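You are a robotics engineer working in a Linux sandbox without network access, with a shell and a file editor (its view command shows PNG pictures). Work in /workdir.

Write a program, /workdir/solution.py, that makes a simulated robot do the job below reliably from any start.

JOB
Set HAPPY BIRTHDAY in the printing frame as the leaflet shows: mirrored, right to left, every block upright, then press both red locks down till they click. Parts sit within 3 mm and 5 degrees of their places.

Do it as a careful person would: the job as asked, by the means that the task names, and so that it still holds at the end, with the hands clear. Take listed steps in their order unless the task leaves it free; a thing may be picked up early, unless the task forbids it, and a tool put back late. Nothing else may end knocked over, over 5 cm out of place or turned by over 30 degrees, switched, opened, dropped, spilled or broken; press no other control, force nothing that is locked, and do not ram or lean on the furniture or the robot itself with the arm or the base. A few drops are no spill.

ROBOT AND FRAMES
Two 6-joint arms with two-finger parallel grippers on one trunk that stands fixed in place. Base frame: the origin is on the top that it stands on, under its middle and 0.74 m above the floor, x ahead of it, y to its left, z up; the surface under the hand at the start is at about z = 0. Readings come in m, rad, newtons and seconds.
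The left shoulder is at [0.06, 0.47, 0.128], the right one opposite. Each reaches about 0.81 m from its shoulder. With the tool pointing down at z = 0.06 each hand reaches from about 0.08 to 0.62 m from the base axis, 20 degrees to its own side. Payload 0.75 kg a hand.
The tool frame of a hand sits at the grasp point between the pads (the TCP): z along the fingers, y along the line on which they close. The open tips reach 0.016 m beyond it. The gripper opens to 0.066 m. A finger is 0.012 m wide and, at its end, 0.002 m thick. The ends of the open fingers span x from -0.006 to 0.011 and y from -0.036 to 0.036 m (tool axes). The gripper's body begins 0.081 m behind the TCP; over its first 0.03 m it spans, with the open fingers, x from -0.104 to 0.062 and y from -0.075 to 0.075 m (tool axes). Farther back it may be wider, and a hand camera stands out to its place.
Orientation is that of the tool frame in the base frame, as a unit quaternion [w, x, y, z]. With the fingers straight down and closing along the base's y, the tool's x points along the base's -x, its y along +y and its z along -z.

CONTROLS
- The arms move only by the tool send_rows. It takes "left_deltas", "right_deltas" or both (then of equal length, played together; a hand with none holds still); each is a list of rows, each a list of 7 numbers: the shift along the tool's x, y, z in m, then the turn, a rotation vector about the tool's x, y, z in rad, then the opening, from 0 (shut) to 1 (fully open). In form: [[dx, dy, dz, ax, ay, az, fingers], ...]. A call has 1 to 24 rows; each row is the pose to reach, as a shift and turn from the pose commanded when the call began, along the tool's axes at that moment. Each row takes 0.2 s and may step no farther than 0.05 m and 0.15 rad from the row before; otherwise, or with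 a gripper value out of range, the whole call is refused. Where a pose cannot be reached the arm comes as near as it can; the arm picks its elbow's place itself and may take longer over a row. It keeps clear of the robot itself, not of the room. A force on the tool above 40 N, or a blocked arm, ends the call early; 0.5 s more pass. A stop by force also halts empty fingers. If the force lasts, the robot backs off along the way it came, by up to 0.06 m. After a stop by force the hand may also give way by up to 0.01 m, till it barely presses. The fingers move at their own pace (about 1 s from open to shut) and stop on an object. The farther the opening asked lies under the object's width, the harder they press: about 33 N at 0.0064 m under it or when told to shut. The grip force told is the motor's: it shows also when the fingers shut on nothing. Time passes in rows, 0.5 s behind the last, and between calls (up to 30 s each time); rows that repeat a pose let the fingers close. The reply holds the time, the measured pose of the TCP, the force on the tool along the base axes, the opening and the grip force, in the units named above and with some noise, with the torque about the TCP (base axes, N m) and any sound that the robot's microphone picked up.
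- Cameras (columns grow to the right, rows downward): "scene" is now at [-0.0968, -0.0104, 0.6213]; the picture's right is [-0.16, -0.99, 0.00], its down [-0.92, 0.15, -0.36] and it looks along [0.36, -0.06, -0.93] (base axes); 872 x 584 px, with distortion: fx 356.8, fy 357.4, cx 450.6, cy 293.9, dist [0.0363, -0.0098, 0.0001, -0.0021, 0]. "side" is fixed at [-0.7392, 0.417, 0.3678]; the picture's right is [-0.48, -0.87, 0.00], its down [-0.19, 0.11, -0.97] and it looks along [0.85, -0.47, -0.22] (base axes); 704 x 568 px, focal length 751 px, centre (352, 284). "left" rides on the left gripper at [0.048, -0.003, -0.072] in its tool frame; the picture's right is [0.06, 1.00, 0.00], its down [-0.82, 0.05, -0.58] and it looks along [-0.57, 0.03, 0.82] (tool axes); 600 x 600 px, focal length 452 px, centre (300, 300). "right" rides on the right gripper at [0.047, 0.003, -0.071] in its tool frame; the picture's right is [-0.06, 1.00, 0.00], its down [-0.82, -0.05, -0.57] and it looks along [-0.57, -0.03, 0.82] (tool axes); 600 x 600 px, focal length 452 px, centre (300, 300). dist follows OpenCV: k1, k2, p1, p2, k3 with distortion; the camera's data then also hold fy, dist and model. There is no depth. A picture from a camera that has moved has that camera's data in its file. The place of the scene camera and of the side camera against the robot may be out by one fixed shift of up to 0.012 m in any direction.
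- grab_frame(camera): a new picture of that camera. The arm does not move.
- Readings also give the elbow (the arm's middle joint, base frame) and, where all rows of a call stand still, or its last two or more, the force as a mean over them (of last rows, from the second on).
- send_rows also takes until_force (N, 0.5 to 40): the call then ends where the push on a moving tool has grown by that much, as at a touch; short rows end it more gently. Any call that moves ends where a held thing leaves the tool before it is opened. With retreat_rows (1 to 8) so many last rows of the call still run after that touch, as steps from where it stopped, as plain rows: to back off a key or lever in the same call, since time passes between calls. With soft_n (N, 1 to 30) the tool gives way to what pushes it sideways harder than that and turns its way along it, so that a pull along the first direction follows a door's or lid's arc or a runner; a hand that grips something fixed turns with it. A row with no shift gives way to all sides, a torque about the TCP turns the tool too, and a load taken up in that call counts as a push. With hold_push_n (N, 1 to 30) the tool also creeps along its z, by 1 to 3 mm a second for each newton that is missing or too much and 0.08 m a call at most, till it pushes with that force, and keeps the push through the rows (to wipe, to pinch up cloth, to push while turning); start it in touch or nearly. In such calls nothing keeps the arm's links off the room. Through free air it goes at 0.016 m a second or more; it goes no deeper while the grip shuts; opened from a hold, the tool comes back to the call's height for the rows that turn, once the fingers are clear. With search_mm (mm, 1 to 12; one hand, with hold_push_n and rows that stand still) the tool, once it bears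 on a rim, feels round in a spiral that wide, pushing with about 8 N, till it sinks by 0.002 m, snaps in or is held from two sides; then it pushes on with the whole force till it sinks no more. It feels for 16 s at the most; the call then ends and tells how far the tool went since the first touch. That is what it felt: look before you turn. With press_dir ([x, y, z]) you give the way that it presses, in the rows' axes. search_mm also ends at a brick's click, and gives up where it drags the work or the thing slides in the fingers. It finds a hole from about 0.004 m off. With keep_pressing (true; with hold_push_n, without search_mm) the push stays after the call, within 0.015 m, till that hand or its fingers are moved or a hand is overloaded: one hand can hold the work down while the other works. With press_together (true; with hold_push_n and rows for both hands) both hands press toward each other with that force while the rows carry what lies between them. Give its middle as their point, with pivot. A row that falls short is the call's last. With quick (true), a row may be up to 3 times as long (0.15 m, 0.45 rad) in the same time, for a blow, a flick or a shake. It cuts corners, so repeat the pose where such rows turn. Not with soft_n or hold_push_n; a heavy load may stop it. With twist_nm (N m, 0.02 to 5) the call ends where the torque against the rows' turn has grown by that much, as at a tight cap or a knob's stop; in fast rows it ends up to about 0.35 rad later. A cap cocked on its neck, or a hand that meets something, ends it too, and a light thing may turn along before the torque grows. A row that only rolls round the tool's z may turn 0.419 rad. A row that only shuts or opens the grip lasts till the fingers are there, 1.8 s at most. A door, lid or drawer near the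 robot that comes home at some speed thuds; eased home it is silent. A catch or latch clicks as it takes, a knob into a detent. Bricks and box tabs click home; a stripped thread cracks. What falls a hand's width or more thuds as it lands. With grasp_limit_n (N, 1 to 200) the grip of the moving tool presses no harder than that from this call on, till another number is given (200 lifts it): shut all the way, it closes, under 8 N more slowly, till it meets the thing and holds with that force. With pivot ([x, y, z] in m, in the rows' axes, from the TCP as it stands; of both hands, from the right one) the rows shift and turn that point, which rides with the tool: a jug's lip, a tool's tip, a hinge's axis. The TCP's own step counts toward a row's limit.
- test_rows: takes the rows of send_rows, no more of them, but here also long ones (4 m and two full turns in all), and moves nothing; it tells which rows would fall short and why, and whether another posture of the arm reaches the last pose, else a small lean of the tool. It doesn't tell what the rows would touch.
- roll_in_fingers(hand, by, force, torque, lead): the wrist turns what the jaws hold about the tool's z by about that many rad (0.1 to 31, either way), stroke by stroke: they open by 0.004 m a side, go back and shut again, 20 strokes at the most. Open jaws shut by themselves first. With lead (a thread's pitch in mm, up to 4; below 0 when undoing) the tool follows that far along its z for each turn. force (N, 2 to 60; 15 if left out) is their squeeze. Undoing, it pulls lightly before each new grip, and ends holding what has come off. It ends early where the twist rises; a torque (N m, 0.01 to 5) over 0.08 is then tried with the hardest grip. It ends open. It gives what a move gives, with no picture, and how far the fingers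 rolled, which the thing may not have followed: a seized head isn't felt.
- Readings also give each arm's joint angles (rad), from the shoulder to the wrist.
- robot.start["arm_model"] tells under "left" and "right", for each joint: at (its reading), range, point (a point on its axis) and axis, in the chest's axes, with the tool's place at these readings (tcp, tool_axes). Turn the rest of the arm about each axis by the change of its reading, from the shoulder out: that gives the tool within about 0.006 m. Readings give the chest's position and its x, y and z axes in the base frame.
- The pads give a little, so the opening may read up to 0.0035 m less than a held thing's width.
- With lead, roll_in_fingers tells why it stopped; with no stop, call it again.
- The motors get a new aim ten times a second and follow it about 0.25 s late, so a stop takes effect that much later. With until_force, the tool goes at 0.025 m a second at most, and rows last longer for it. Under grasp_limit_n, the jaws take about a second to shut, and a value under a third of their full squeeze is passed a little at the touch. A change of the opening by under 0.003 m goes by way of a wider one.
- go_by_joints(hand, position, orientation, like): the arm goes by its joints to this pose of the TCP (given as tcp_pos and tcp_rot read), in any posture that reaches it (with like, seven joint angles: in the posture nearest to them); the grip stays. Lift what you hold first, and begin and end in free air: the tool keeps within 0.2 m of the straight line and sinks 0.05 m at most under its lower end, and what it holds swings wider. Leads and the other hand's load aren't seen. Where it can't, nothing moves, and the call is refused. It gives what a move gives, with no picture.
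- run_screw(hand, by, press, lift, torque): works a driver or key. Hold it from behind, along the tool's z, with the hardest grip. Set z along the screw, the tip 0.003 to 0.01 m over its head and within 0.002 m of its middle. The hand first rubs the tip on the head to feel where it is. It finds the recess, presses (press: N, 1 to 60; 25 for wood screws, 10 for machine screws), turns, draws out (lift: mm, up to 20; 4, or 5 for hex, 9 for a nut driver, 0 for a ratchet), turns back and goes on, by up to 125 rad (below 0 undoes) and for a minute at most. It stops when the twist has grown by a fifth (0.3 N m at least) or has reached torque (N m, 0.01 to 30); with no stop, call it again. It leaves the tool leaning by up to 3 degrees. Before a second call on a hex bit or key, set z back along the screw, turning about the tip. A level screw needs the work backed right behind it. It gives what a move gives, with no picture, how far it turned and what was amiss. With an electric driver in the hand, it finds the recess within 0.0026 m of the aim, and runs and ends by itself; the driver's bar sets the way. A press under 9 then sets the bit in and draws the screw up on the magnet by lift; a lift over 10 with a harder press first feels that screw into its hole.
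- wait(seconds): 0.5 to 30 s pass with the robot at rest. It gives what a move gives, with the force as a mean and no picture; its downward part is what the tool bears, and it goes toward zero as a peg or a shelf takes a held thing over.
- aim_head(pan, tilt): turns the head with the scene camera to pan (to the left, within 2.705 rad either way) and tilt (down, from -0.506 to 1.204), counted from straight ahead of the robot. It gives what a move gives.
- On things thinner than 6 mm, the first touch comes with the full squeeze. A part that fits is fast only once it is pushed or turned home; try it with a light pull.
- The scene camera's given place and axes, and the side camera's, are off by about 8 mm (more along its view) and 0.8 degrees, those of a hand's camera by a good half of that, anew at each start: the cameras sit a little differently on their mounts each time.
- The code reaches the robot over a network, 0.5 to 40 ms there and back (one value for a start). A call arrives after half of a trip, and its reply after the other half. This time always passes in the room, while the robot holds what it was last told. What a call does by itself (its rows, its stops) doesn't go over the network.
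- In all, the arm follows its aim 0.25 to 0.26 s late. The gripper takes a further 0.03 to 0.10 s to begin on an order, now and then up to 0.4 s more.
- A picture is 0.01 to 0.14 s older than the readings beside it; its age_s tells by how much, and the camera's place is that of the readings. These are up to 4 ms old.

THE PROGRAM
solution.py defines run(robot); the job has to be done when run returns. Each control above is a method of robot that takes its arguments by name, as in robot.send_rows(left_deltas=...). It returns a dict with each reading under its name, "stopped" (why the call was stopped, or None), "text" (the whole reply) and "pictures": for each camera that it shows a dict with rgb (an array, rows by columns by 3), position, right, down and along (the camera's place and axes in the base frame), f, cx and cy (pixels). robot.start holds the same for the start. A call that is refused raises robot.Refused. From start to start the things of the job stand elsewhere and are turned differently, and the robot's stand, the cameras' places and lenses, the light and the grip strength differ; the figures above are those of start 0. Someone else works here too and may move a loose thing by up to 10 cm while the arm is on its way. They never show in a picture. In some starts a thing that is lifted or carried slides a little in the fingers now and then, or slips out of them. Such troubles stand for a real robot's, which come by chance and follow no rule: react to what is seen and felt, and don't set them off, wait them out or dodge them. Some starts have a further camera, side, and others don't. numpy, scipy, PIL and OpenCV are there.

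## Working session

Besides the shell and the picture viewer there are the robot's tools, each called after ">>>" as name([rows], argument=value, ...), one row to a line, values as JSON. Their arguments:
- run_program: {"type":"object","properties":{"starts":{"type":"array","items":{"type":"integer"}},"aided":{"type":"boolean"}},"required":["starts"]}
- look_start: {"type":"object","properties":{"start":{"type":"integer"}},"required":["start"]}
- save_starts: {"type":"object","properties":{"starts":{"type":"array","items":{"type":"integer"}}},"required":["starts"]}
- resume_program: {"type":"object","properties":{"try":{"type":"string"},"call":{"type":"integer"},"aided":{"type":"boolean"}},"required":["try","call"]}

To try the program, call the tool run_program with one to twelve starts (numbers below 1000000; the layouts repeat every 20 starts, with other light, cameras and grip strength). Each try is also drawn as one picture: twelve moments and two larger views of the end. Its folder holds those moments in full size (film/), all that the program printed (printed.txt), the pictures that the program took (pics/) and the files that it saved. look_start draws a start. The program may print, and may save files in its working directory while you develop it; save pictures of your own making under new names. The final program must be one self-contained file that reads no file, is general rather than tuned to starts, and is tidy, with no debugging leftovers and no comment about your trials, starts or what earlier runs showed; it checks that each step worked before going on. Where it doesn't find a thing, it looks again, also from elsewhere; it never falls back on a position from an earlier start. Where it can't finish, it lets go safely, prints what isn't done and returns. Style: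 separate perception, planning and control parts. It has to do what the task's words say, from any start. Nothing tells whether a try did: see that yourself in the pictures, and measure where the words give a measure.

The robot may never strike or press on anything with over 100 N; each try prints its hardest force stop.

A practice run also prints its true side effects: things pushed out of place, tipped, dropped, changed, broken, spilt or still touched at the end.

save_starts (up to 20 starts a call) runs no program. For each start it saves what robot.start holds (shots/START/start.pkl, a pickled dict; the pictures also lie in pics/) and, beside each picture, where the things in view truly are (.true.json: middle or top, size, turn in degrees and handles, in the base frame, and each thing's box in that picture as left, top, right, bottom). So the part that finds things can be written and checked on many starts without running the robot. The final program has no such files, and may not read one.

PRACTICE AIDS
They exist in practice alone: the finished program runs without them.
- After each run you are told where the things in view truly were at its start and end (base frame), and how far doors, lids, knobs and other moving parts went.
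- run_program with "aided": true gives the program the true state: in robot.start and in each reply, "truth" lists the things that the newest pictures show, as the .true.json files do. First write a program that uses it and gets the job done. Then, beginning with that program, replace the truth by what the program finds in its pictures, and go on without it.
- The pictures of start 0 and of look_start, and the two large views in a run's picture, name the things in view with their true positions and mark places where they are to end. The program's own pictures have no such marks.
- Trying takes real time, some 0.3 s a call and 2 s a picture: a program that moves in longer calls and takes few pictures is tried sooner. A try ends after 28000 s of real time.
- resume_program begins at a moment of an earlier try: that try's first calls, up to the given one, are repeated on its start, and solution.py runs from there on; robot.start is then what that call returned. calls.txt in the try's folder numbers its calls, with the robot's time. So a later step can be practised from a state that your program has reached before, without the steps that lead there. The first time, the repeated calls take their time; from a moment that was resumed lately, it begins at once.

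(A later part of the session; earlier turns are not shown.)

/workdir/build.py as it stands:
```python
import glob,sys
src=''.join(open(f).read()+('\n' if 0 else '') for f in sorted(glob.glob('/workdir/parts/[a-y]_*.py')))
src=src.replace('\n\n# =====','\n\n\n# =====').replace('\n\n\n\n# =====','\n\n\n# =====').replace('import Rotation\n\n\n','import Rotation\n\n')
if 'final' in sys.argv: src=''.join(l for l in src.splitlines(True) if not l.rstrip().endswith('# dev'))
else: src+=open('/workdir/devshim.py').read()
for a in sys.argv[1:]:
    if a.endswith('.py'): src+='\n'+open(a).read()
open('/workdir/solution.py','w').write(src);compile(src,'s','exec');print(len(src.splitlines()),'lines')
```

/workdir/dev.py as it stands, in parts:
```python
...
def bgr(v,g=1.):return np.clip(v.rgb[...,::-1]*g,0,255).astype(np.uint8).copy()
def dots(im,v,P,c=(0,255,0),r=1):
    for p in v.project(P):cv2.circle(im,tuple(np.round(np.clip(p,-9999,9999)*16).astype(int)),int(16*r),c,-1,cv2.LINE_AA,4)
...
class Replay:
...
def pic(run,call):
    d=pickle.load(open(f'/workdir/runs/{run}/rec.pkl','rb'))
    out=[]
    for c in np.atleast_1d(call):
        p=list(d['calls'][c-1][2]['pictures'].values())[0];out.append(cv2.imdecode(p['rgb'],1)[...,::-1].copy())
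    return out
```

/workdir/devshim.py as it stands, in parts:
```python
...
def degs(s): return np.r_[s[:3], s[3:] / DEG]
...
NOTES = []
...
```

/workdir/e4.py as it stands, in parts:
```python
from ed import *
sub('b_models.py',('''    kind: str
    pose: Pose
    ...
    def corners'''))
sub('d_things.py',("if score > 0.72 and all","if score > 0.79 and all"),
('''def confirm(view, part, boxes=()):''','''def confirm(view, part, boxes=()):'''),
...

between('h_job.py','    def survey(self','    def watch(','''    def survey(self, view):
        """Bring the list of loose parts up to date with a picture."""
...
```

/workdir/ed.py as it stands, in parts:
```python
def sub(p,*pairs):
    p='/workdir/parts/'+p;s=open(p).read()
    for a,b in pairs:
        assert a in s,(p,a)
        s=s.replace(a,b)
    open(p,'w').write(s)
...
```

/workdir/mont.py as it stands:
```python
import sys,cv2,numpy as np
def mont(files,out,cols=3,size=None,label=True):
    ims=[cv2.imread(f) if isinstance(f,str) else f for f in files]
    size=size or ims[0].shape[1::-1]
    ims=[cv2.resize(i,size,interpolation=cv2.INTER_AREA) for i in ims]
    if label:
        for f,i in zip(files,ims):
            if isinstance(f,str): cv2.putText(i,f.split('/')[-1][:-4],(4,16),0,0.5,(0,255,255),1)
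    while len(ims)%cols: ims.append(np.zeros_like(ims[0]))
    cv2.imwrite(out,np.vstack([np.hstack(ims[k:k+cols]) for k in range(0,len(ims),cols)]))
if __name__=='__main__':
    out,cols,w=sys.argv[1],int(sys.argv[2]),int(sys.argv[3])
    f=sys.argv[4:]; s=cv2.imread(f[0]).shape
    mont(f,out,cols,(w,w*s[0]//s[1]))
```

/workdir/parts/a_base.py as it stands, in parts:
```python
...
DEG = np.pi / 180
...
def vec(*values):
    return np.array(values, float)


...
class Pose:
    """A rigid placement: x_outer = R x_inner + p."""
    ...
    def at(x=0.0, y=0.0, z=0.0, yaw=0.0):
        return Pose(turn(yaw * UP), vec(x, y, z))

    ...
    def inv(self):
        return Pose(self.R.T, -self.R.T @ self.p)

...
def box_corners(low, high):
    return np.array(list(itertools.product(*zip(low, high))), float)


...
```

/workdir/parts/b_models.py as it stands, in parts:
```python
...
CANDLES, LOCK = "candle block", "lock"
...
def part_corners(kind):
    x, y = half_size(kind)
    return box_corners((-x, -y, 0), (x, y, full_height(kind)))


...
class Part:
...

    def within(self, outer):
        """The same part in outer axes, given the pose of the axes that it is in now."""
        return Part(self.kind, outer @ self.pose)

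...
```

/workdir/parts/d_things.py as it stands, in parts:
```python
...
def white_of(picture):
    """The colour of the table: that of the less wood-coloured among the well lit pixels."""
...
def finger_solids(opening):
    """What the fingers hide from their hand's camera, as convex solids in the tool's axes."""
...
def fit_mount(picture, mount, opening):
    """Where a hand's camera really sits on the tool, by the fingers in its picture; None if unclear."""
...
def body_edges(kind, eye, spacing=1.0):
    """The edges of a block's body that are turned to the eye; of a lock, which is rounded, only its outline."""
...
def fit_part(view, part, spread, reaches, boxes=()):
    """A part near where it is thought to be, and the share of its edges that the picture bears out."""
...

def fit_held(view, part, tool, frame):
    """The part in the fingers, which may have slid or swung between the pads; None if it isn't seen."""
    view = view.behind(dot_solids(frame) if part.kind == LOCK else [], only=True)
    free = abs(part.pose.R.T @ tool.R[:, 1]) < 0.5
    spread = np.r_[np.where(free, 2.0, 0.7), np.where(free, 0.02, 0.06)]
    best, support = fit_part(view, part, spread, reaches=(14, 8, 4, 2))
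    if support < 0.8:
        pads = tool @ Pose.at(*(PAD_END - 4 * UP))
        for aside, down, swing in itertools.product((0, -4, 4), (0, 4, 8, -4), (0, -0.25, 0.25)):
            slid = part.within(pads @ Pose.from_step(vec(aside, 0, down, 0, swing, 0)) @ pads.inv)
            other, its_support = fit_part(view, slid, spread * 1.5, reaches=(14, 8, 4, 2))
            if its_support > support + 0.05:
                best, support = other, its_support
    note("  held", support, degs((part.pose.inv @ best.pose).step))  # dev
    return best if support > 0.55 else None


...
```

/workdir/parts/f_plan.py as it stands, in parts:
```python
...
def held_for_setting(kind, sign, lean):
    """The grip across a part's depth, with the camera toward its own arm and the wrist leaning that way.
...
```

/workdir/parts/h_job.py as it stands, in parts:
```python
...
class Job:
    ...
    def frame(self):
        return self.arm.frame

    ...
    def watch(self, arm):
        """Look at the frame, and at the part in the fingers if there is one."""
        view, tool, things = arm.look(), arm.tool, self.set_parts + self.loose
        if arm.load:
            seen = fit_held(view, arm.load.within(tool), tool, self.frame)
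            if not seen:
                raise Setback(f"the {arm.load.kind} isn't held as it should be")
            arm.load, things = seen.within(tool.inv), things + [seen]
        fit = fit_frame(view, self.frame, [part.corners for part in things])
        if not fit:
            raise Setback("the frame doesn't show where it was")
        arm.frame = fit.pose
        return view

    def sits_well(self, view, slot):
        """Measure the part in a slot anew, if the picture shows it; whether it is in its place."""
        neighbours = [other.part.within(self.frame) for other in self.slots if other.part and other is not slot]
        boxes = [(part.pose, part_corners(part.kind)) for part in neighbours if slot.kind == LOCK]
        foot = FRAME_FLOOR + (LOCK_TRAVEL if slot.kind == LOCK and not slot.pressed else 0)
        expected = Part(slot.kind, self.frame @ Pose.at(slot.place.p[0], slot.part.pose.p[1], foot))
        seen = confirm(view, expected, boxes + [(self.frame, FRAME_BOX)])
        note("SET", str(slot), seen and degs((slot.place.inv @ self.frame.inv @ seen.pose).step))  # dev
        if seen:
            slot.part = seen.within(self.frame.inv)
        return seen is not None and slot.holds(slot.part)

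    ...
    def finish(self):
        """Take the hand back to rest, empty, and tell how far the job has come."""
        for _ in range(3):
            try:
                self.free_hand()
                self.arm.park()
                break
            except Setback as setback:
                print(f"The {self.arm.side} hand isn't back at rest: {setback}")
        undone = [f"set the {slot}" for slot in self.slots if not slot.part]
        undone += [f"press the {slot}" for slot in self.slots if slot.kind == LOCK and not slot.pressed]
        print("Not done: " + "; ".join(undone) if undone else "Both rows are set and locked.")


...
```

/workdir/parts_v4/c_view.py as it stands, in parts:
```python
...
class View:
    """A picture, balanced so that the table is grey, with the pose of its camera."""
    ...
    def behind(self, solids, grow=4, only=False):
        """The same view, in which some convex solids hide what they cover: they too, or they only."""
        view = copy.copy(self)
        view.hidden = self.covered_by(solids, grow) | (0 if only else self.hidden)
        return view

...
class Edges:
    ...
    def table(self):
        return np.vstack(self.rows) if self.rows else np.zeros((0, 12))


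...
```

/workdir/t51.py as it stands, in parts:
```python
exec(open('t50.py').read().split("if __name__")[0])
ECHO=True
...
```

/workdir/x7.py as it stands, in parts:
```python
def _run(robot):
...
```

View /workdir/v/early_023.png

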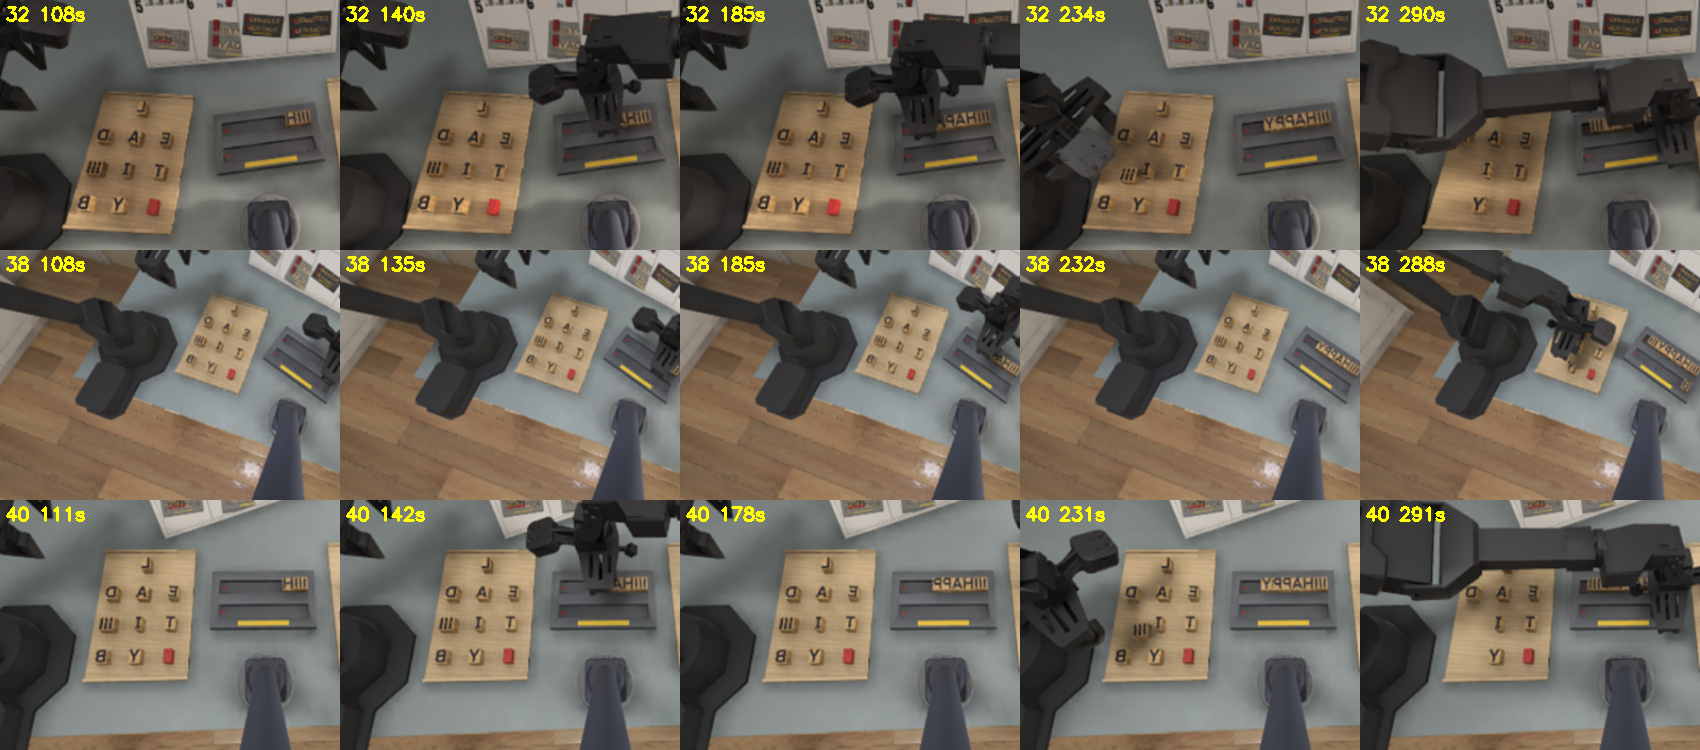

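```bash
cd /workdir && cat > t56.py <<'E'
import sys,glob,cv2,json,numpy as np
rows=[]
for s,names in ((32,'188_left 191_left 194_left 197_left 199_left'),(40,'198_left 202_left 205_left 207_left 209_left'),(38,'041_right 044_right 046_right 048_right 052_right')):
    row=[]
    for n in names.split():
        im=cv2.resize(cv2.imread(f'runs/023_start{s}/pics/{n}.png'),(330,330),interpolation=cv2.INTER_AREA)
        j=json.load(open(f'runs/023_start{s}/pics/{n}.json'))
        cv2.putText(im,f"{s} {n} "+str(np.round(np.array(j['position'])*1000).astype(int)),(5,20),0,0.5,(0,255,255),1); row.append(im)
    rows.append(np.hstack(row))
cv2.imwrite('v/early_023.png',np.vstack(rows))
E
python3 t56.py
```

```text
(no output)
```

View /workdir/v/early_023.png

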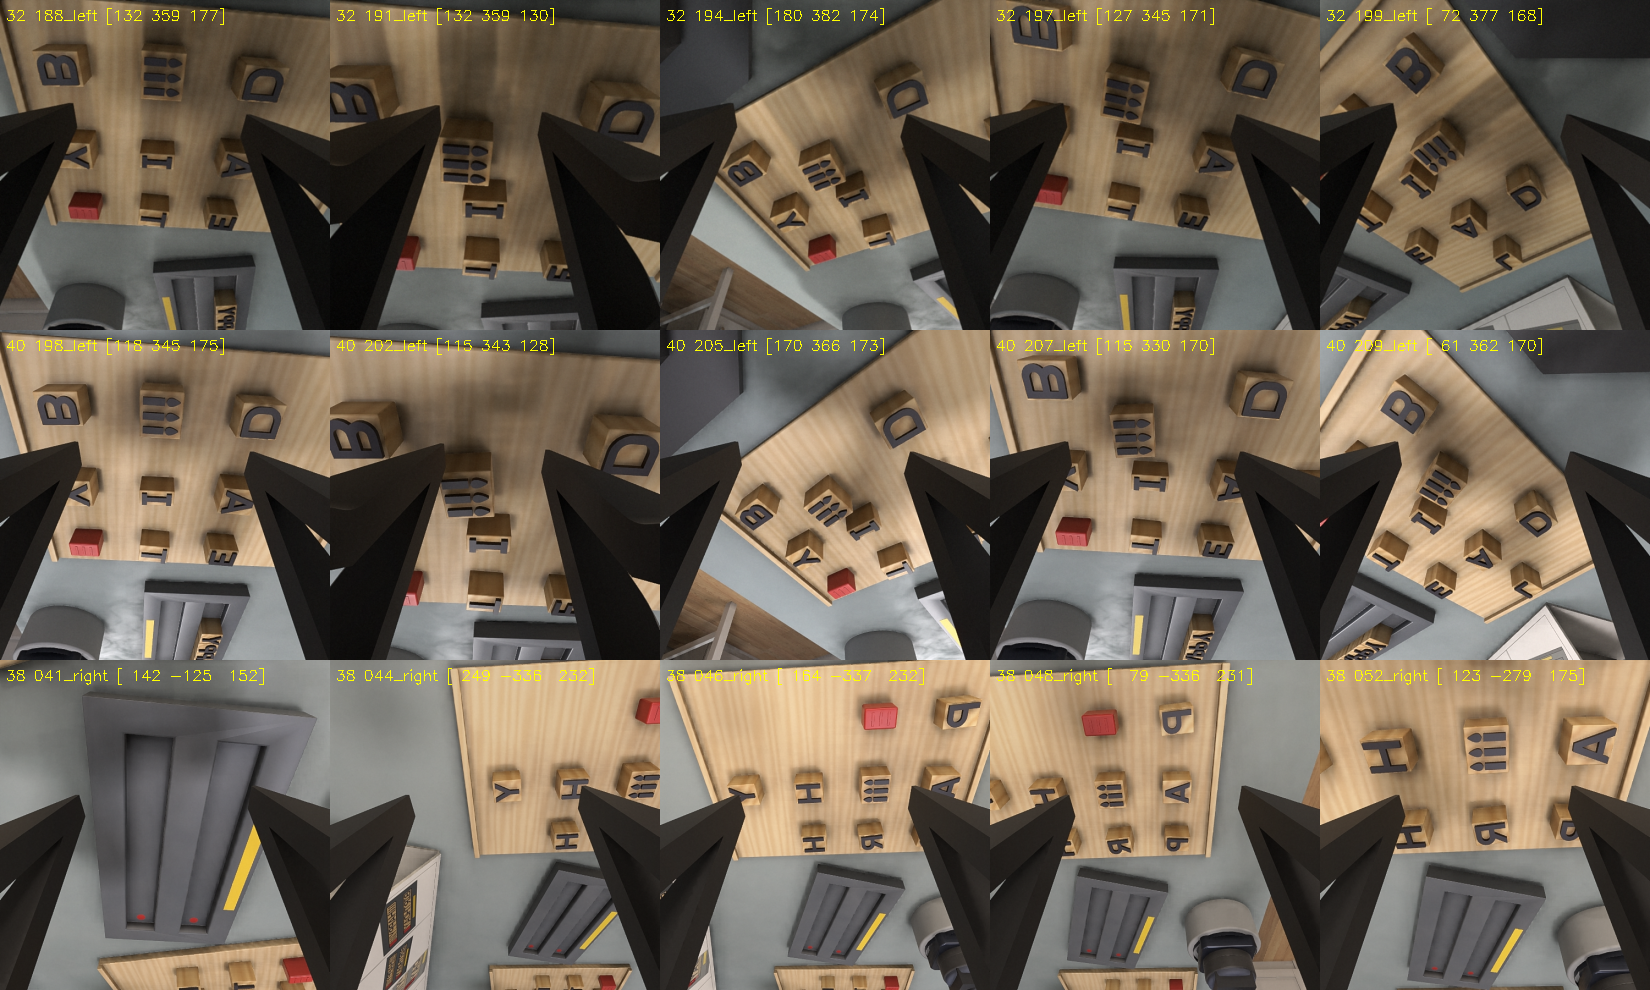

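```bash
cd /workdir && python3 - <<'E'
import glob,json,numpy as np
for f in sorted(glob.glob('runs/023_start42/pics/*.json')):
    n=int(f.split('/')[-1][:3])
    if 405<n<480:
        j=json.load(open(f)); print(f.split('/')[-1][:-5],np.round(np.array(j['position'])*1000).astype(int),np.round(j['along'],2))
E
awk '$2>425 && $2<500' runs/023_start42/calls.txt | awk '{printf "%s:%s:%s ",$1,$2,substr($4,1,4)}'
```

```text
408_left [139 117 143] [ 0.02 -0.6  -0.8 ]
410_left [167   8 168] [ 0.02 -0.59 -0.81]
412_left [167  75 169] [ 0.02 -0.59 -0.81]
414_left [168 140 169] [ 0.02 -0.59 -0.81]
420_right [ 118 -373  169] [-0.07  0.72 -0.69]
423_right [ 116 -367  122] [-0.06  0.72 -0.69]
430_right [194  43 135] [-0.03  0.71 -0.71]
432_right [193  44 110] [-0.04  0.69 -0.72]
450_right [ 165 -102  235] [-0.04  0.6  -0.8 ]
452_right [ 171 -133  174] [-0.03  0.6  -0.8 ]
454_right [173 -47 173] [-0.03  0.6  -0.8 ]
457_right [ 164 -259  166] [-0.02  0.76 -0.65]
460_right [ 164 -254  119] [ 0.    0.76 -0.65]
466_right [194  36 132] [-0.02  0.76 -0.65]
468_right [194  40 113] [-0.03  0.74 -0.68]
474_right [193  40 142] [-0.03  0.72 -0.7 ]
359:425.9:send 360:427.7:send 361:430.4:send 362:430.4:grab 363:431.8:send 364:431.8:grab 365:433.4:send 366:435.2:send 367:436.1:send 368:438.0:send 369:438.0:grab 370:440.2:send 371:440.2:grab 372:441.9:send 373:441.9:grab 374:443.6:send 375:443.6:grab 376:443.8:test 377:447.4:send 378:448.1:go_b 379:450.2:send 380:450.2:grab 381:450.5:test 382:451.8:send 383:451.8:grab 384:453.4:send 385:454.3:send 386:455.4:send 387:456.6:send 388:458.3:send 389:463.4:send 390:463.4:grab 391:464.8:send 392:464.9:grab 393:467.1:send 394:467.8:go_b 395:467.9:test 396:471.6:send 397:472.7:send 398:473.9:send 399:475.0:send 400:476.1:send 401:477.2:send 402:478.4:send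 403:479.5:send 404:480.4:send 405:481.5:send 406:482.4:send 407:484.2:send 408:486.7:send 409:486.7:grab 410:488.4:send 411:488.5:grab 412:490.4:send 413:490.4:grab 414:490.6:test 415:493.5:send 416:493.6:grab 417:493.8:test 418:495.1:send 419:495.1:grab 420:496.5:send 421:497.4:send 422:499.1:send 
```

```bash
cd /workdir && python3 - <<'E'
import cv2,numpy as np
ims=[cv2.imread(f'runs/023_start42/pics/{n}_right.png')[20:420,100:500] for n in (423,430,432,468)]
cv2.imwrite('v/a.png',np.hstack(ims))
E
```

```text
(no output)
```

View /workdir/v/a.png

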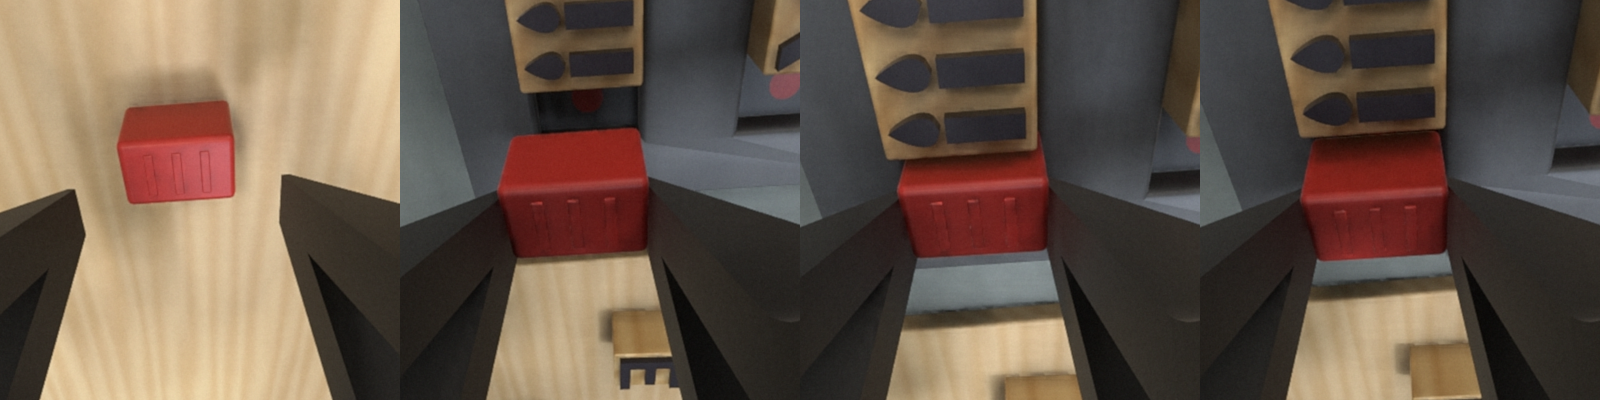

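```bash
cd /workdir && for d in runs/017_start2[0-46-9] runs/017_start3* runs/018_*; do echo "== $d"; awk '/plan lock right/{p=1} p&&/held|entered|plan lock|SET lock/{print} /SET lock/{p=0}' $d/notes.txt | cut -c1-110 | head -7; done | head -100; cat dev.py rp.py | head -80
```

```text
== runs/017_start20
315: plan lock right 1.67 38.70 lean 8.00 None
319: plan lock right 1.66 38.70 lean 8.00 None
326:   held 1.00 [0.1 0.6 1.7 1.6 -0.3 -0.3]
328:   held 1.00 [0.0 0.2 0.2 1.3 -0.1 -0.0]
333:   entered [0.3 0.5 12.1]
337: SET lock in the far row [-0.3 -0.3 2.2 -0.0 -0.1 0.5]
== runs/017_start21
326: plan lock right 1.25 38.70 lean 4.00 None
330: plan lock right 1.25 38.70 lean 4.00 None
337:   held 1.00 [0.1 0.1 0.7 0.5 -0.2 -0.3]
339:   held 0.96 [-0.1 -0.3 0.8 1.0 -0.1 -0.3]
342:   entered [0.8 0.7 15.1]
344:   held 0.96 [0.1 0.3 -0.3 -0.0 -0.3 -0.1]
351:   entered [0.2 -0.7 11.6]
== runs/017_start22
318: plan lock right 2.26 38.70 lean 8.00 None
322: plan lock right 2.26 38.70 lean 8.00 None
329:   held 1.00 [0.0 0.4 1.4 1.6 -0.3 -0.3]
331:   held 0.99 [0.1 0.1 0.2 0.7 -0.2 -0.1]
333:   entered [-0.5 1.2 14.3]
337: SET lock in the far row [-0.2 -0.0 2.0 -0.0 -0.1 0.5]
== runs/017_start23
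310: plan lock right 1.67 38.70 lean 8.00 None
314: plan lock right 1.67 38.70 lean 8.00 None
321:   held 1.00 [0.2 0.3 1.3 1.7 -0.5 0.2]
323:   held 0.99 [0.1 0.1 0.2 1.2 -0.3 -0.2]
332:   entered [0.1 -0.2 11.2]
336: SET lock in the far row [0.2 -0.1 2.0 0.0 -0.0 -1.3]
== runs/017_start24
324: plan lock right 1.72 38.70 lean 8.00 None
328: plan lock right 1.72 38.70 lean 8.00 None
335:   held 1.00 [-0.0 0.2 0.4 0.9 0.1 -0.1]
338:   held 0.95 [-0.0 -0.5 0.1 -1.5 0.1 0.2]
342:   entered [-0.5 -0.5 11.4]
346: SET lock in the far row [-0.0 0.2 1.9 -0.0 -0.1 0.1]
== runs/017_start26
326: plan lock right 2.04 38.70 lean 8.00 None
330: plan lock right 2.04 38.70 lean 8.00 None
337:   held 1.00 [-0.0 0.5 1.0 1.5 0.1 -0.1]
339:   held 0.90 [-0.6 4.5 1.0 18.4 1.6 0.9]
352: plan lock right 2.13 38.70 lean 12.00 None
354: plan lock right 2.13 38.70 lean 12.00 None
361:   held 1.00 [-0.0 2.3 1.5 1.9 -0.1 -0.2]
== runs/017_start27
332: plan lock right 1.71 38.70 lean 8.00 None
336: plan lock right 1.70 38.70 lean 8.00 None
343:   held 1.00 [0.2 0.4 0.8 1.5 -0.2 0.2]
345:   held 0.99 [0.1 -0.0 0.4 1.1 -0.0 -0.0]
351:   entered [-0.4 0.5 12.0]
355: SET lock in the far row [-0.2 -0.2 1.6 0.0 -0.1 -1.0]
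== runs/017_start28
323: plan lock right 1.71 38.70 lean 4.00 None
327: plan lock right 1.71 38.70 lean 4.00 None
336:   held 1.00 [-0.3 -0.1 0.2 1.1 0.3 0.1]
338:   held 0.99 [-0.0 0.4 -0.1 1.5 0.4 0.2]
343:   entered [-0.2 0.3 11.6]
347: SET lock in the far row [0.1 -0.0 2.2 -0.0 -0.1 -0.1]
== runs/017_start29
330: plan lock right 2.24 38.70 lean 12.00 None
334: plan lock right 2.23 38.70 lean 12.00 None
344:   held 1.00 [-0.0 -0.2 -2.0 3.0 0.1 -0.2]
347:   held 0.97 [0.1 0.1 -0.0 0.5 -0.2 0.0]
354:   entered [0.6 1.1 13.9]
358: SET lock in the far row [0.0 -0.1 1.3 0.1 -0.1 -0.2]
== runs/017_start30
357: plan lock right 1.71 38.70 lean 8.00 None
361: plan lock right 1.71 38.70 lean 8.00 None
368:   held 1.00 [0.0 0.2 0.4 1.4 -0.3 -0.2]
370:   held 1.00 [0.0 0.1 0.1 0.4 -0.1 -0.1]
374:   entered [-0.2 0.2 12.7]
378: SET lock in the far row [-0.4 0.1 1.8 -0.0 -0.1 0.3]
== runs/017_start31
307: plan lock right 1.44 38.70 lean 4.00 None
311: plan lock right 1.44 38.70 lean 4.00 None
319:   held 1.00 [0.1 -0.0 1.0 1.3 -0.3 -0.2]
321:   held 0.97 [0.1 -0.0 -0.1 -0.8 -0.4 0.1]
324:   entered [-0.1 -0.3 10.7]
328: SET lock in the far row [0.1 0.0 1.1 -0.0 -0.0 0.1]
== runs/018_start25
313: plan lock right 2.10 38.70 lean 12.00 None
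317: plan lock right 2.09 38.70 lean 12.00 None
324:   held 1.00 [0.1 0.2 1.5 2.2 -0.3 0.1]
329:   held 0.96 [-0.0 -0.8 -0.4 -0.9 0.0 0.0]
332:   entered [0.0 -0.6 11.8]
336: SET lock in the far row [0.0 -0.4 2.2 -0.0 0.0 0.6]
== runs/018_start26
349: plan lock right 1.93 38.70 lean 8.00 None
353: plan lock right 1.93 38.70 lean 8.00 None
360:   held 1.00 [-0.0 0.9 1.2 1.7 -0.1 -0.1]
362:   held 1.00 [0.1 0.2 -0.0 0.8 -0.4 -0.2]
365:   entered [0.7 -0.1 12.1]
369: SET lock in the far row [0.0 0.6 1.4 -0.0 0.0 0.0]
== runs/018_start27
338: plan lock right 1.68 38.70 lean 4.00 None
342: plan lock right 1.67 38.70 lean 4.00 None
351:   held 1.00 [0.2 -0.6 0.4 0.4 -0.1 0.3]
353:   held 1.00 [0.1 -0.4 0.3 -0.6 -0.3 0.0]
356:   entered [-0.1 -0.9 11.6]
360: SET lock in the far row [-0.2 -0.4 2.0 0.0 -0.1 0.1]
import pickle,glob,json,time,sys,os
for f in sorted(glob.glob('/workdir/parts/[a-y]_*.py'))+['/workdir/devshim.py']:exec(compile(open(f).read(),f,'exec'))
ECHO=True
from mont import mont
def bgr(v,g=1.):return np.clip(v.rgb[...,::-1]*g,0,255).astype(np.uint8).copy()
def dots(im,v,P,c=(0,255,0),r=1):
    for p in v.project(P):cv2.circle(im,tuple(np.round(np.clip(p,-9999,9999)*16).astype(int)),int(16*r),c,-1,cv2.LINE_AA,4)
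class End(BaseException):pass
class Replay:
    class Refused(Exception):pass
    def __init__(s,run,stop=10**9):
        d=pickle.load(open(glob.glob(f'/workdir/runs/{run}/rec.pkl')[0],'rb'));s.start=d['start'];s.calls=d['calls'];s.k=0;s.stop=stop
    def __getattr__(s,name):
        def call(**kw):
            if s.k>=min(len(s.calls),s.stop):raise End
            n,k,r=s.calls[s.k]
            if n!=name or k.get('camera')!=kw.get('camera'):print('replay diverged at',s.k,n,name);raise End
            s.k+=1
            if 'refused' in r:raise s.Refused(r['refused'])
            r=dict(r)
            if r.get('pictures'):r['pictures']={c:{**p,'rgb':cv2.imdecode(p['rgb'],1)} for c,p in r['pictures'].items()}
            return r
        return call
def pic(run,call):
    d=pickle.load(open(f'/workdir/runs/{run}/rec.pkl','rb'))
    out=[]
    for c in np.atleast_1d(call):
        p=list(d['calls'][c-1][2]['pictures'].values())[0];out.append(cv2.imdecode(p['rgb'],1)[...,::-1].copy())
    return out
exec(open('dev.py').read())
R=Replay(sys.argv[1],int(sys.argv[2]) if len(sys.argv)>2 else 10**9);t=time.time()
_n=note
def note(*a):
    NOTES.append("%d: "%R.k+" ".join(_fmt(x) for x in a))
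R.count=0
try:_run(R)
except End:print('end at',R.k)
old=open(f'runs/{sys.argv[1]}/notes.txt').read().splitlines()
import difflib,re
f=lambda L:[re.sub(r'settled \d+','settled',x) for x in L]
d=[l for l in difflib.unified_diff(f(old[:len(NOTES)]),f(NOTES),n=0,lineterm='') if l[0] in '+-']
print(len(NOTES),'notes',len(d),'differ',round(time.time()-t),'s');print('\n'.join(x[:200] for x in d[:int(os.environ.get('N',12))]))
```

```bash
cd /workdir && cat > t57.py <<'E'
exec(open('dev.py').read())
def load(run,n):
    j=json.load(open(f'runs/{run}/pics/{n}.json')); j['rgb']=cv2.imread(f'runs/{run}/pics/{n}.png')[...,::-1].copy(); return j
run='023_start42'
white=white_of(load(run,'034_right') if os.path.exists(f'runs/{run}/pics/034_right.png') else load(run,sorted(glob.glob(f'runs/{run}/pics/03*_right.png'))[0].split('/')[-1][:-4]))
given=Pose(Rotation.from_matrix(np.array([[-0.06,1,0],[-0.82,-0.05,-0.57],[-0.57,-0.03,0.82]]).T).as_matrix(),vec(47,3,-71))
mount=fit_mount(load(run,'420_right'),given,66.)
print(degs((given.inv@mount).step))
tool=Pose.at()
part=Part(LOCK,held_for_setting(LOCK,-1,8*DEG))
ims=[]
for n in ('430_right','432_right'):
    v=View(load(run,n),mount,white).behind(finger_solids(24.7),grow=6)
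    seen=fit_held(v,part,tool,Pose.at(1000,1000,1000))
    im=bgr(v); dots(im,v,seen.pose(body_edges(LOCK,seen.pose.inv(v.pose.p)).table[:,:3])); dots(im,v,part.pose(body_edges(LOCK,part.pose.inv(v.pose.p)).table[:,:3]),(255,255,0))
    ims.append(cv2.resize(im[120:320,170:400],None,fx=3,fy=3)); part=seen
cv2.imwrite('v/a.png',np.hstack(ims))
E
python3 t57.py; sed -n '/^339:/,/^354:/p' runs/017_start26/notes.txt | cut -c1-150; python3 - <<'E'
exec(open('/workdir/dev.py').read())
a=pic('017_start26',[337,339]); im=cv2.imread('/workdir/v/a.png')
cv2.imwrite('/workdir/v/a.png',np.vstack([im,np.hstack([cv2.resize(x[120:320,170:400,::-1],None,fx=3,fy=3) for x in a])]))
E
```

```text
[ 3.55  0.01  9.14 -0.06 -0.19  0.42]
0:   held 1.00 [0.1 -0.7 1.6 0.8 -0.2 -0.0]
0:   held 0.89 [-0.5 2.5 0.5 10.4 1.3 0.7]
339:   held 0.90 [-0.6 4.5 1.0 18.4 1.6 0.9]
339:   frame 0.96 43 [-0.1 -0.8 0.6 0.1 0.1 0.3]
339: SETBACK lock in the far row a pose is out of the right arm's reach
348:   frame 0.99 206 [1.1 1.1 0.3 -0.3 -0.0 -0.2]
350:   frame 0.99 218 [-0.1 -0.1 0.1 -0.1 0.0 0.1]
350:   confirm candles 1.00 [0.1 0.3 -0.1 -0.1 -0.0 -0.0]
350: SET candles in the far row [0.1 0.2 -0.1 -0.1 -0.0 -0.0]
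350:   confirm H 1.00 [0.1 0.4 -0.2 0.0 0.1 0.1]
350: SET H in the far row [0.1 0.4 -0.2 0.0 0.1 0.1]
350:   confirm A 1.00 [-0.1 1.0 -0.6 -0.1 0.1 -0.1]
350: SET A in the far row [-0.1 0.8 -0.6 -0.1 0.1 -0.1]
350:   confirm P 0.99 [-0.1 0.8 -0.4 -0.0 0.1 0.4]
350: SET P in the far row [-0.1 0.7 -0.4 -0.0 0.1 0.4]
350:   confirm B 1.00 [0.3 0.6 -0.2 -0.3 -0.1 -0.1]
350: SET B in the near row [0.3 0.1 -0.2 -0.3 -0.1 -0.1]
350:   confirm I 1.00 [0.3 0.4 0.2 -0.0 0.0 -0.1]
350: SET I in the near row [0.3 0.4 0.2 -0.0 0.0 -0.1]
350:   confirm R 1.00 [0.2 0.5 -0.3 0.0 -0.1 0.0]
350: SET R in the near row [0.2 0.7 -0.3 0.0 -0.1 0.0]
350:   confirm T 1.00 [-0.2 0.8 -0.3 -0.1 -0.2 0.1]
350: SET T in the near row [-0.2 1.3 -0.3 -0.1 -0.2 0.1]
352:   frame 0.98 163 [-0.4 -0.2 0.3 -0.0 -0.1 -0.0]
352:   confirm P 1.00 [-0.3 -0.1 0.2 0.1 0.1 0.1]
352: SET P in the far row [-0.3 -0.1 0.2 0.1 0.1 0.1]
352:   confirm Y 1.00 [0.1 0.6 -0.5 -0.0 -0.0 -0.1]
352: SET Y in the far row [0.1 0.6 -0.5 -0.0 -0.0 -0.1]
352:   confirm candles 1.00 [0.5 0.6 -0.8 0.1 0.1 -0.0]
352: SET candles in the far row [0.5 1.1 -0.8 0.1 0.1 -0.0]
352:   confirm H 1.00 [0.2 -0.0 0.1 -0.3 -0.1 -0.1]
352: SET H in the near row [0.2 0.5 0.1 -0.3 -0.1 -0.1]
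352:   confirm D 0.99 [0.2 0.6 -0.4 -0.4 -0.1 -0.1]
352: SET D in the near row [0.2 0.6 -0.4 -0.4 -0.1 -0.1]
352:   confirm A 1.00 [-0.3 0.5 -0.4 -0.0 -0.1 -0.1]
352: SET A in the near row [-0.3 0.6 -0.4 -0.0 -0.1 -0.1]
352:   confirm Y 1.00 [0.2 0.7 -0.7 0.0 0.0 0.1]
352: SET Y in the near row [0.2 1.0 -0.7 0.0 0.0 0.1]
352: plan lock right 2.13 38.70 lean 12.00 None
354: ((lock 1.00 [126.7 -183.2 8.8]))
```

View /workdir/v/a.png

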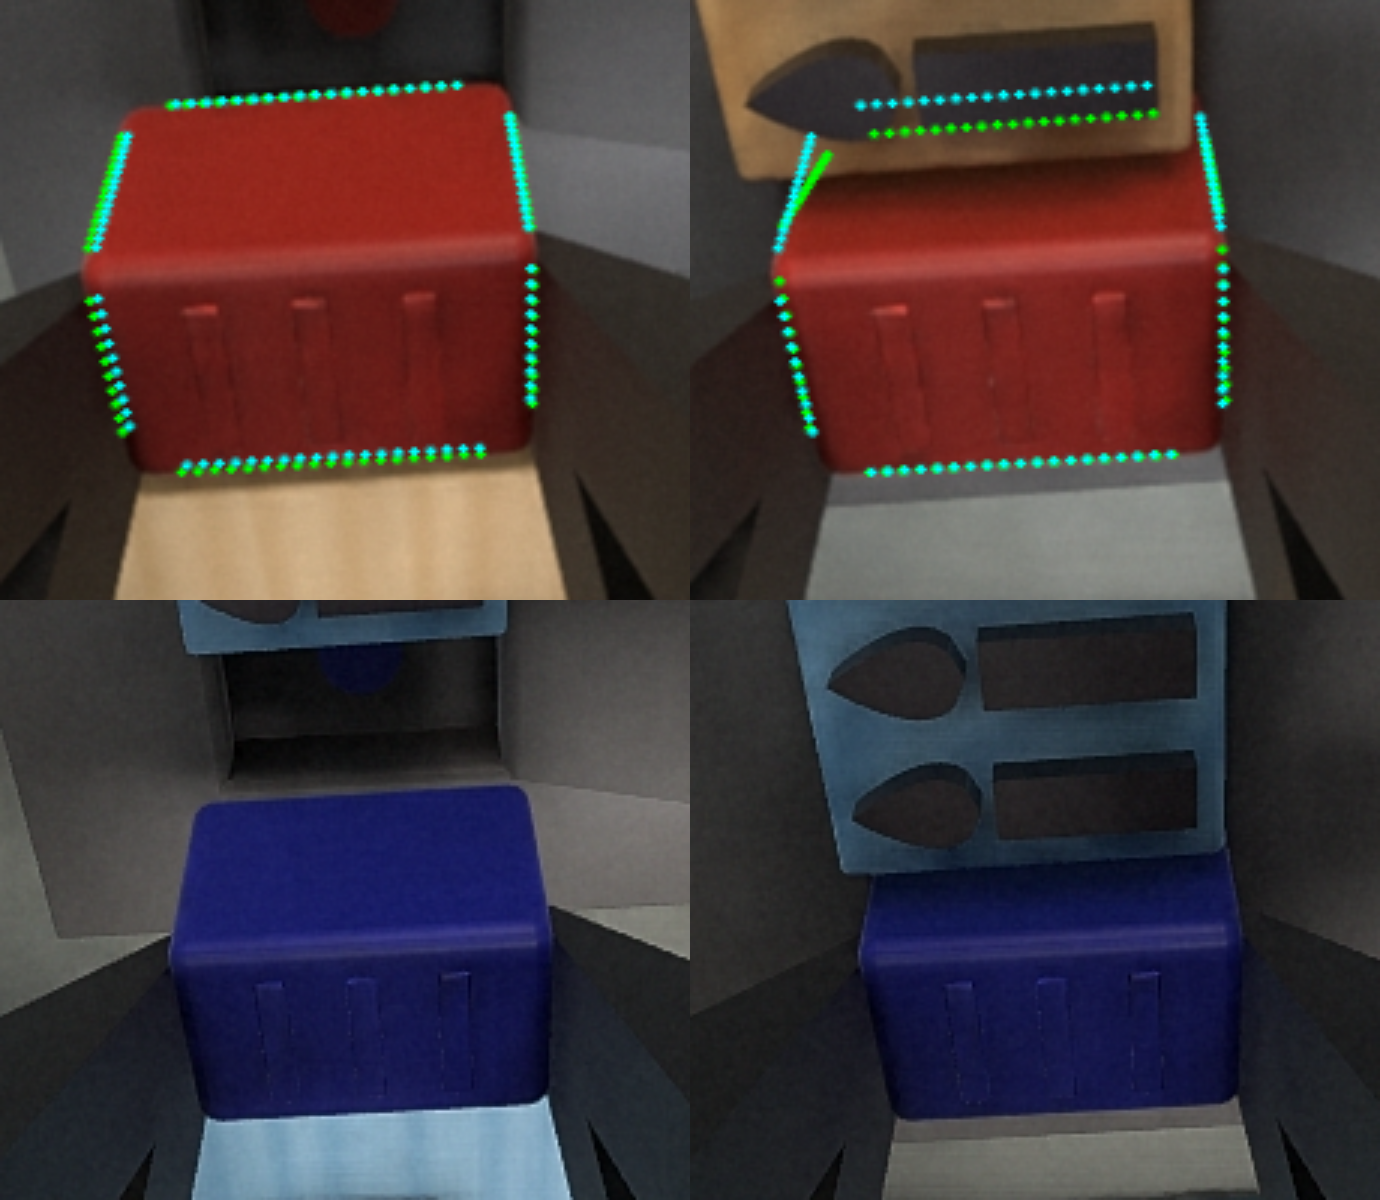

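```bash
cd /workdir && python3 - <<'E'
from ed import *
sub('b_models.py',('''    def within(self, outer):''','''    def box(self, margin=0.0):
        """Its pose, and the corners of a box round it in its own axes."""
        return self.pose, part_corners(self.kind) + box_corners([-margin] * 3, [margin] * 3)

    def within(self, outer):'''))
sub('d_things.py',('''def fit_held(view, part, tool, frame):''','''def fit_held(view, part, tool, frame, set_parts):'''),
('''    free = abs(part.pose.R.T @ tool.R[:, 1]) < 0.5
''','''    boxes = [other.box(margin=1.0) for other in set_parts]
    free = abs(part.pose.R.T @ tool.R[:, 1]) < 0.5
'''),
('''fit_part(view, part, spread, reaches=(14, 8, 4, 2))
    if support < 0.8:''','''fit_part(view, part, spread, (14, 8, 4, 2), boxes)
    if support < 0.8:'''),
('''fit_part(view, slid, spread * 1.5, reaches=(14, 8, 4, 2))''','''fit_part(view, slid, spread * 1.5, (14, 8, 4, 2), boxes)'''))
sub('h_job.py',('fit_held(view, arm.load.within(tool), tool, self.frame)','fit_held(view, arm.load.within(tool), tool, self.frame, self.set_parts)'),
('boxes = [(part.pose, part_corners(part.kind)) for part in neighbours if slot.kind == LOCK]','boxes = [part.box() for part in neighbours if slot.kind == LOCK]'),
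('''        print("Not done: " + "; ".join(undone) if undone else "Both rows are set and locked.")''',
'''        print("Not done: " + "; ".join(undone) if undone else "Both rows are set and locked.")
        print(f"Clicks heard: {sum(arm.clicks for arm in self.arms)}")'''))
E
cat > t58.py <<'E'
# replay recorded runs; compare the held fits of locks with and without the set blocks as screens
exec(open('dev.py').read())
ECHO=False
class R2(Replay):
    def __getattr__(s,name):
        if name=='test_rows' and s.calls[s.k][0]!='test_rows': return lambda **k:{}
        return Replay.__getattr__(s,name)
_fh=fit_held
def fit_held(view,part,tool,frame,set_parts):
    old=_fh(view,part,tool,frame,[])
    if part.kind==LOCK:
        a=NOTES[-1]; new=_fh(view,part,tool,frame,set_parts); print(R.k,'z %.0f'%frame.inv(part.pose.p)[2],a[4:],'|',NOTES[-1][4:])
    return old
for run in sys.argv[1:]:
    print(run); R=R2(run); R.count=0
    try:_run(R)
    except End:pass
E
(python3 t58.py 018_start25 018_start26 018_start27 > /tmp/a.txt 2>&1 &  python3 t58.py 017_start26 017_start21 017_start24 >/tmp/b.txt 2>&1; wait); cat /tmp/a.txt /tmp/b.txt | cut -c1-160
```

```text
018_start25
Giving up: something holds the right arm back
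replay diverged at 36 grab_frame send_rows
018_start26
Giving up: something holds the right arm back
replay diverged at 46 grab_frame send_rows
018_start27
Giving up: something holds the right arm back
replay diverged at 36 grab_frame send_rows
017_start26
Giving up: something holds the right arm back
replay diverged at 46 grab_frame send_rows
017_start21
Giving up: something holds the right arm back
replay diverged at 36 grab_frame send_rows
017_start24
Giving up: something holds the right arm back
replay diverged at 36 grab_frame send_rows
```

```bash
cd /workdir && cat > t58.py <<'E'
# replay recorded runs with their own code; dump the inputs of the held fits of locks
import sys,pickle,glob,cv2,numpy as np
src=open('dev.py').read(); src=src[src.index('class End'):]
out=[]
for run in sys.argv[2:]:
    G={'__name__':'m_'+run}; import types; m=types.ModuleType('m_'+run); sys.modules['m_'+run]=m; G=m.__dict__
    exec(open(f'runs/{run}/solution.py').read(),G); G.update(pickle=pickle,glob=glob); exec(src,G)
    R=G['Replay'](run); R.count=0
    w=G['Job'].watch
    def watch(self,arm,w=w,R=R,G=G):
        if arm.load and arm.load.kind=='lock':
            P=lambda p:(p.R,p.p)
            out.append(dict(run=run,k=R.k,pic=R.calls[R.k][2]['pictures'][arm.side],white=arm.white,cam=P(arm.tool@arm.body.mount),tool=P(arm.tool),part=P(arm.load.within(arm.tool).pose),frame=P(self.frame),set=[(p.kind,P(p.pose)) for p in self.set_parts],side=arm.side))
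        return w(self,arm)
    G['Job'].watch=watch
    try:G['_run'](R)
    except G['End']:pass
    print(run,len(out),flush=True)
pickle.dump(out,open(sys.argv[1],'wb'))
E
(timeout 560 python3 t58.py hl1.pkl 018_start25 018_start26 018_start27 017_start29 017_start20 017_start22 > /tmp/a.txt 2>&1 &  timeout 560 python3 t58.py hl2.pkl 017_start26 017_start21 017_start24 017_start28 017_start31 017_start23 >/tmp/b.txt 2>&1; wait); cat /tmp/a.txt /tmp/b.txt | cut -c1-160
```

```text
Both rows are set and locked.
018_start25 4
Y in the near row: the Y no longer lies as it did
Both rows are set and locked.
018_start26 8
I in the near row: the I no longer lies as it did
Both rows are set and locked.
018_start27 12
Both rows are set and locked.
017_start29 16
Both rows are set and locked.
017_start20 20
Both rows are set and locked.
017_start22 24
lock in the far row: a pose is out of the right arm's reach
Both rows are set and locked.
017_start26 6
Both rows are set and locked.
017_start21 11
Both rows are set and locked.
017_start24 15
Both rows are set and locked.
017_start28 19
Both rows are set and locked.
017_start31 23
Both rows are set and locked.
017_start23 27
```

```bash
cd /workdir && cat > t59.py <<'E'
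exec(open('dev.py').read())
ECHO=False
for d in pickle.load(open('hl1.pkl','rb'))+pickle.load(open('hl2.pkl','rb')):
    p={**d['pic'],'rgb':cv2.imdecode(d['pic']['rgb'],1)}
    v=View(p,Pose(*d['cam']),d['white']); part=Part(LOCK,Pose(*d['part'])); tool=Pose(*d['tool']); frame=Pose(*d['frame'])
    sp=[Part(CANDLES if k=='candles' else k,Pose(*q)) for k,q in d['set']]
    fit_held(v,part,tool,frame,[]); a=NOTES[-1]; fit_held(v,part,tool,frame,sp)
    z=frame.inv(part.pose.p)[2]
    if z<30: print(d['run'],d['side'][0],d['k'],'z %.0f'%z,a[9:],'|',NOTES[-1][9:])
E
python3 t59.py
```

```text
018_start25 r 328 z 19  0.96 [-0.0 -0.8 -0.4 -0.9 0.0 0.0] |  1.00 [-0.0 -0.8 -0.5 -0.7 0.0 0.1]
018_start25 l 349 z 19  1.00 [0.1 0.2 0.4 -0.5 -0.2 0.0] |  1.00 [0.1 0.2 0.4 -0.5 -0.2 0.0]
018_start26 r 361 z 20  1.00 [0.1 0.2 -0.0 0.8 -0.4 -0.2] |  1.00 [0.0 -0.3 -0.1 -1.5 -0.1 -0.0]
018_start26 l 382 z 20  0.99 [0.1 -0.0 -0.0 -0.1 -0.3 0.2] |  0.99 [0.1 -0.0 -0.0 -0.1 -0.3 0.2]
018_start27 r 352 z 19  1.00 [0.1 -0.4 0.3 -0.6 -0.3 0.0] |  1.00 [0.0 -0.5 0.3 -1.1 -0.2 -0.0]
018_start27 l 372 z 19  0.99 [0.1 0.0 0.2 -0.4 -0.2 -0.0] |  0.99 [0.1 0.0 0.2 -0.4 -0.2 -0.0]
017_start29 r 346 z 17  0.97 [0.1 0.1 -0.0 0.5 -0.2 0.0] |  1.00 [-0.0 -0.2 -0.0 -1.1 -0.0 0.2]
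017_start29 l 371 z 18  1.00 [-0.0 -0.0 -0.1 0.2 -0.0 0.0] |  1.00 [-0.0 -0.0 -0.1 0.2 -0.0 0.0]
017_start20 r 327 z 20  1.00 [0.0 0.2 0.2 1.3 -0.1 -0.0] |  1.00 [-0.0 -0.7 0.3 -1.9 -0.0 0.1]
017_start20 l 351 z 19  0.86 [0.0 -0.1 0.1 -0.9 -0.0 -0.1] |  0.86 [0.0 -0.1 0.1 -0.9 -0.0 -0.1]
017_start22 r 330 z 20  0.99 [0.1 0.1 0.2 0.7 -0.2 -0.1] |  0.99 [-0.0 -0.6 0.2 -2.0 0.1 0.1]
017_start22 l 350 z 20  0.97 [0.1 -0.0 -0.3 1.1 -0.1 -0.3] |  0.97 [0.1 -0.0 -0.3 1.1 -0.1 -0.3]
017_start26 r 338 z 15  0.90 [-0.6 4.5 1.0 18.4 1.6 0.9] |  1.00 [0.0 0.0 -0.1 -0.1 -0.1 -0.1]
017_start26 r 363 z 20  1.00 [0.1 0.2 0.1 1.3 -0.2 -0.1] |  1.00 [0.1 -0.2 0.0 -0.9 -0.1 0.1]
017_start26 l 384 z 19  0.99 [0.0 0.1 -0.0 0.4 -0.0 0.0] |  0.99 [0.0 0.1 -0.0 0.4 -0.0 0.0]
017_start21 r 338 z 19  0.96 [-0.1 -0.3 0.8 1.0 -0.1 -0.3] |  1.00 [-0.1 -0.7 0.5 -1.7 0.4 -0.0]
017_start21 r 343 z 19  0.96 [0.1 0.3 -0.3 -0.0 -0.3 -0.1] |  1.00 [-0.0 -0.4 -0.2 -2.4 0.2 0.2]
017_start21 l 367 z 19  0.97 [0.0 -0.1 -0.4 0.7 0.1 -0.1] |  0.97 [0.0 -0.1 -0.4 0.7 0.1 -0.1]
017_start24 r 337 z 20  0.95 [-0.0 -0.5 0.1 -1.5 0.1 0.2] |  1.00 [0.0 -0.1 0.1 -0.1 -0.1 0.1]
017_start24 l 358 z 20  1.00 [-0.0 -0.0 0.0 -0.3 0.2 -0.1] |  1.00 [-0.0 -0.0 0.0 -0.3 0.2 -0.1]
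017_start28 r 337 z 19  0.99 [-0.0 0.4 -0.1 1.5 0.4 0.2] |  1.00 [-0.0 -0.6 0.1 -1.9 0.1 0.0]
017_start28 l 359 z 19  0.97 [0.1 0.1 0.0 0.3 -0.2 -0.1] |  0.97 [0.1 0.1 0.0 0.3 -0.2 -0.1]
017_start31 r 320 z 18  0.97 [0.1 -0.0 -0.1 -0.8 -0.4 0.1] |  1.00 [0.1 0.1 -0.1 -0.2 -0.3 0.0]
017_start31 l 340 z 19  0.96 [0.1 0.1 0.2 0.8 -0.3 0.1] |  0.96 [0.1 0.1 0.2 0.8 -0.3 0.1]
017_start23 r 322 z 20  0.99 [0.1 0.1 0.2 1.2 -0.3 -0.2] |  1.00 [-0.0 -0.6 0.2 -1.7 0.2 0.1]
017_start23 l 348 z 21  0.96 [0.1 -0.4 -0.6 -3.5 -0.2 -0.0] |  0.96 [0.1 -0.4 -0.6 -3.5 -0.2 -0.0]
```

```bash
cd /workdir && python3 build.py final && awk 'length>120{print FILENAME":"FNR": "length}' solution.py; python3 -c "import solution; print('ok')"
```

```text
1932 lines
ok
```

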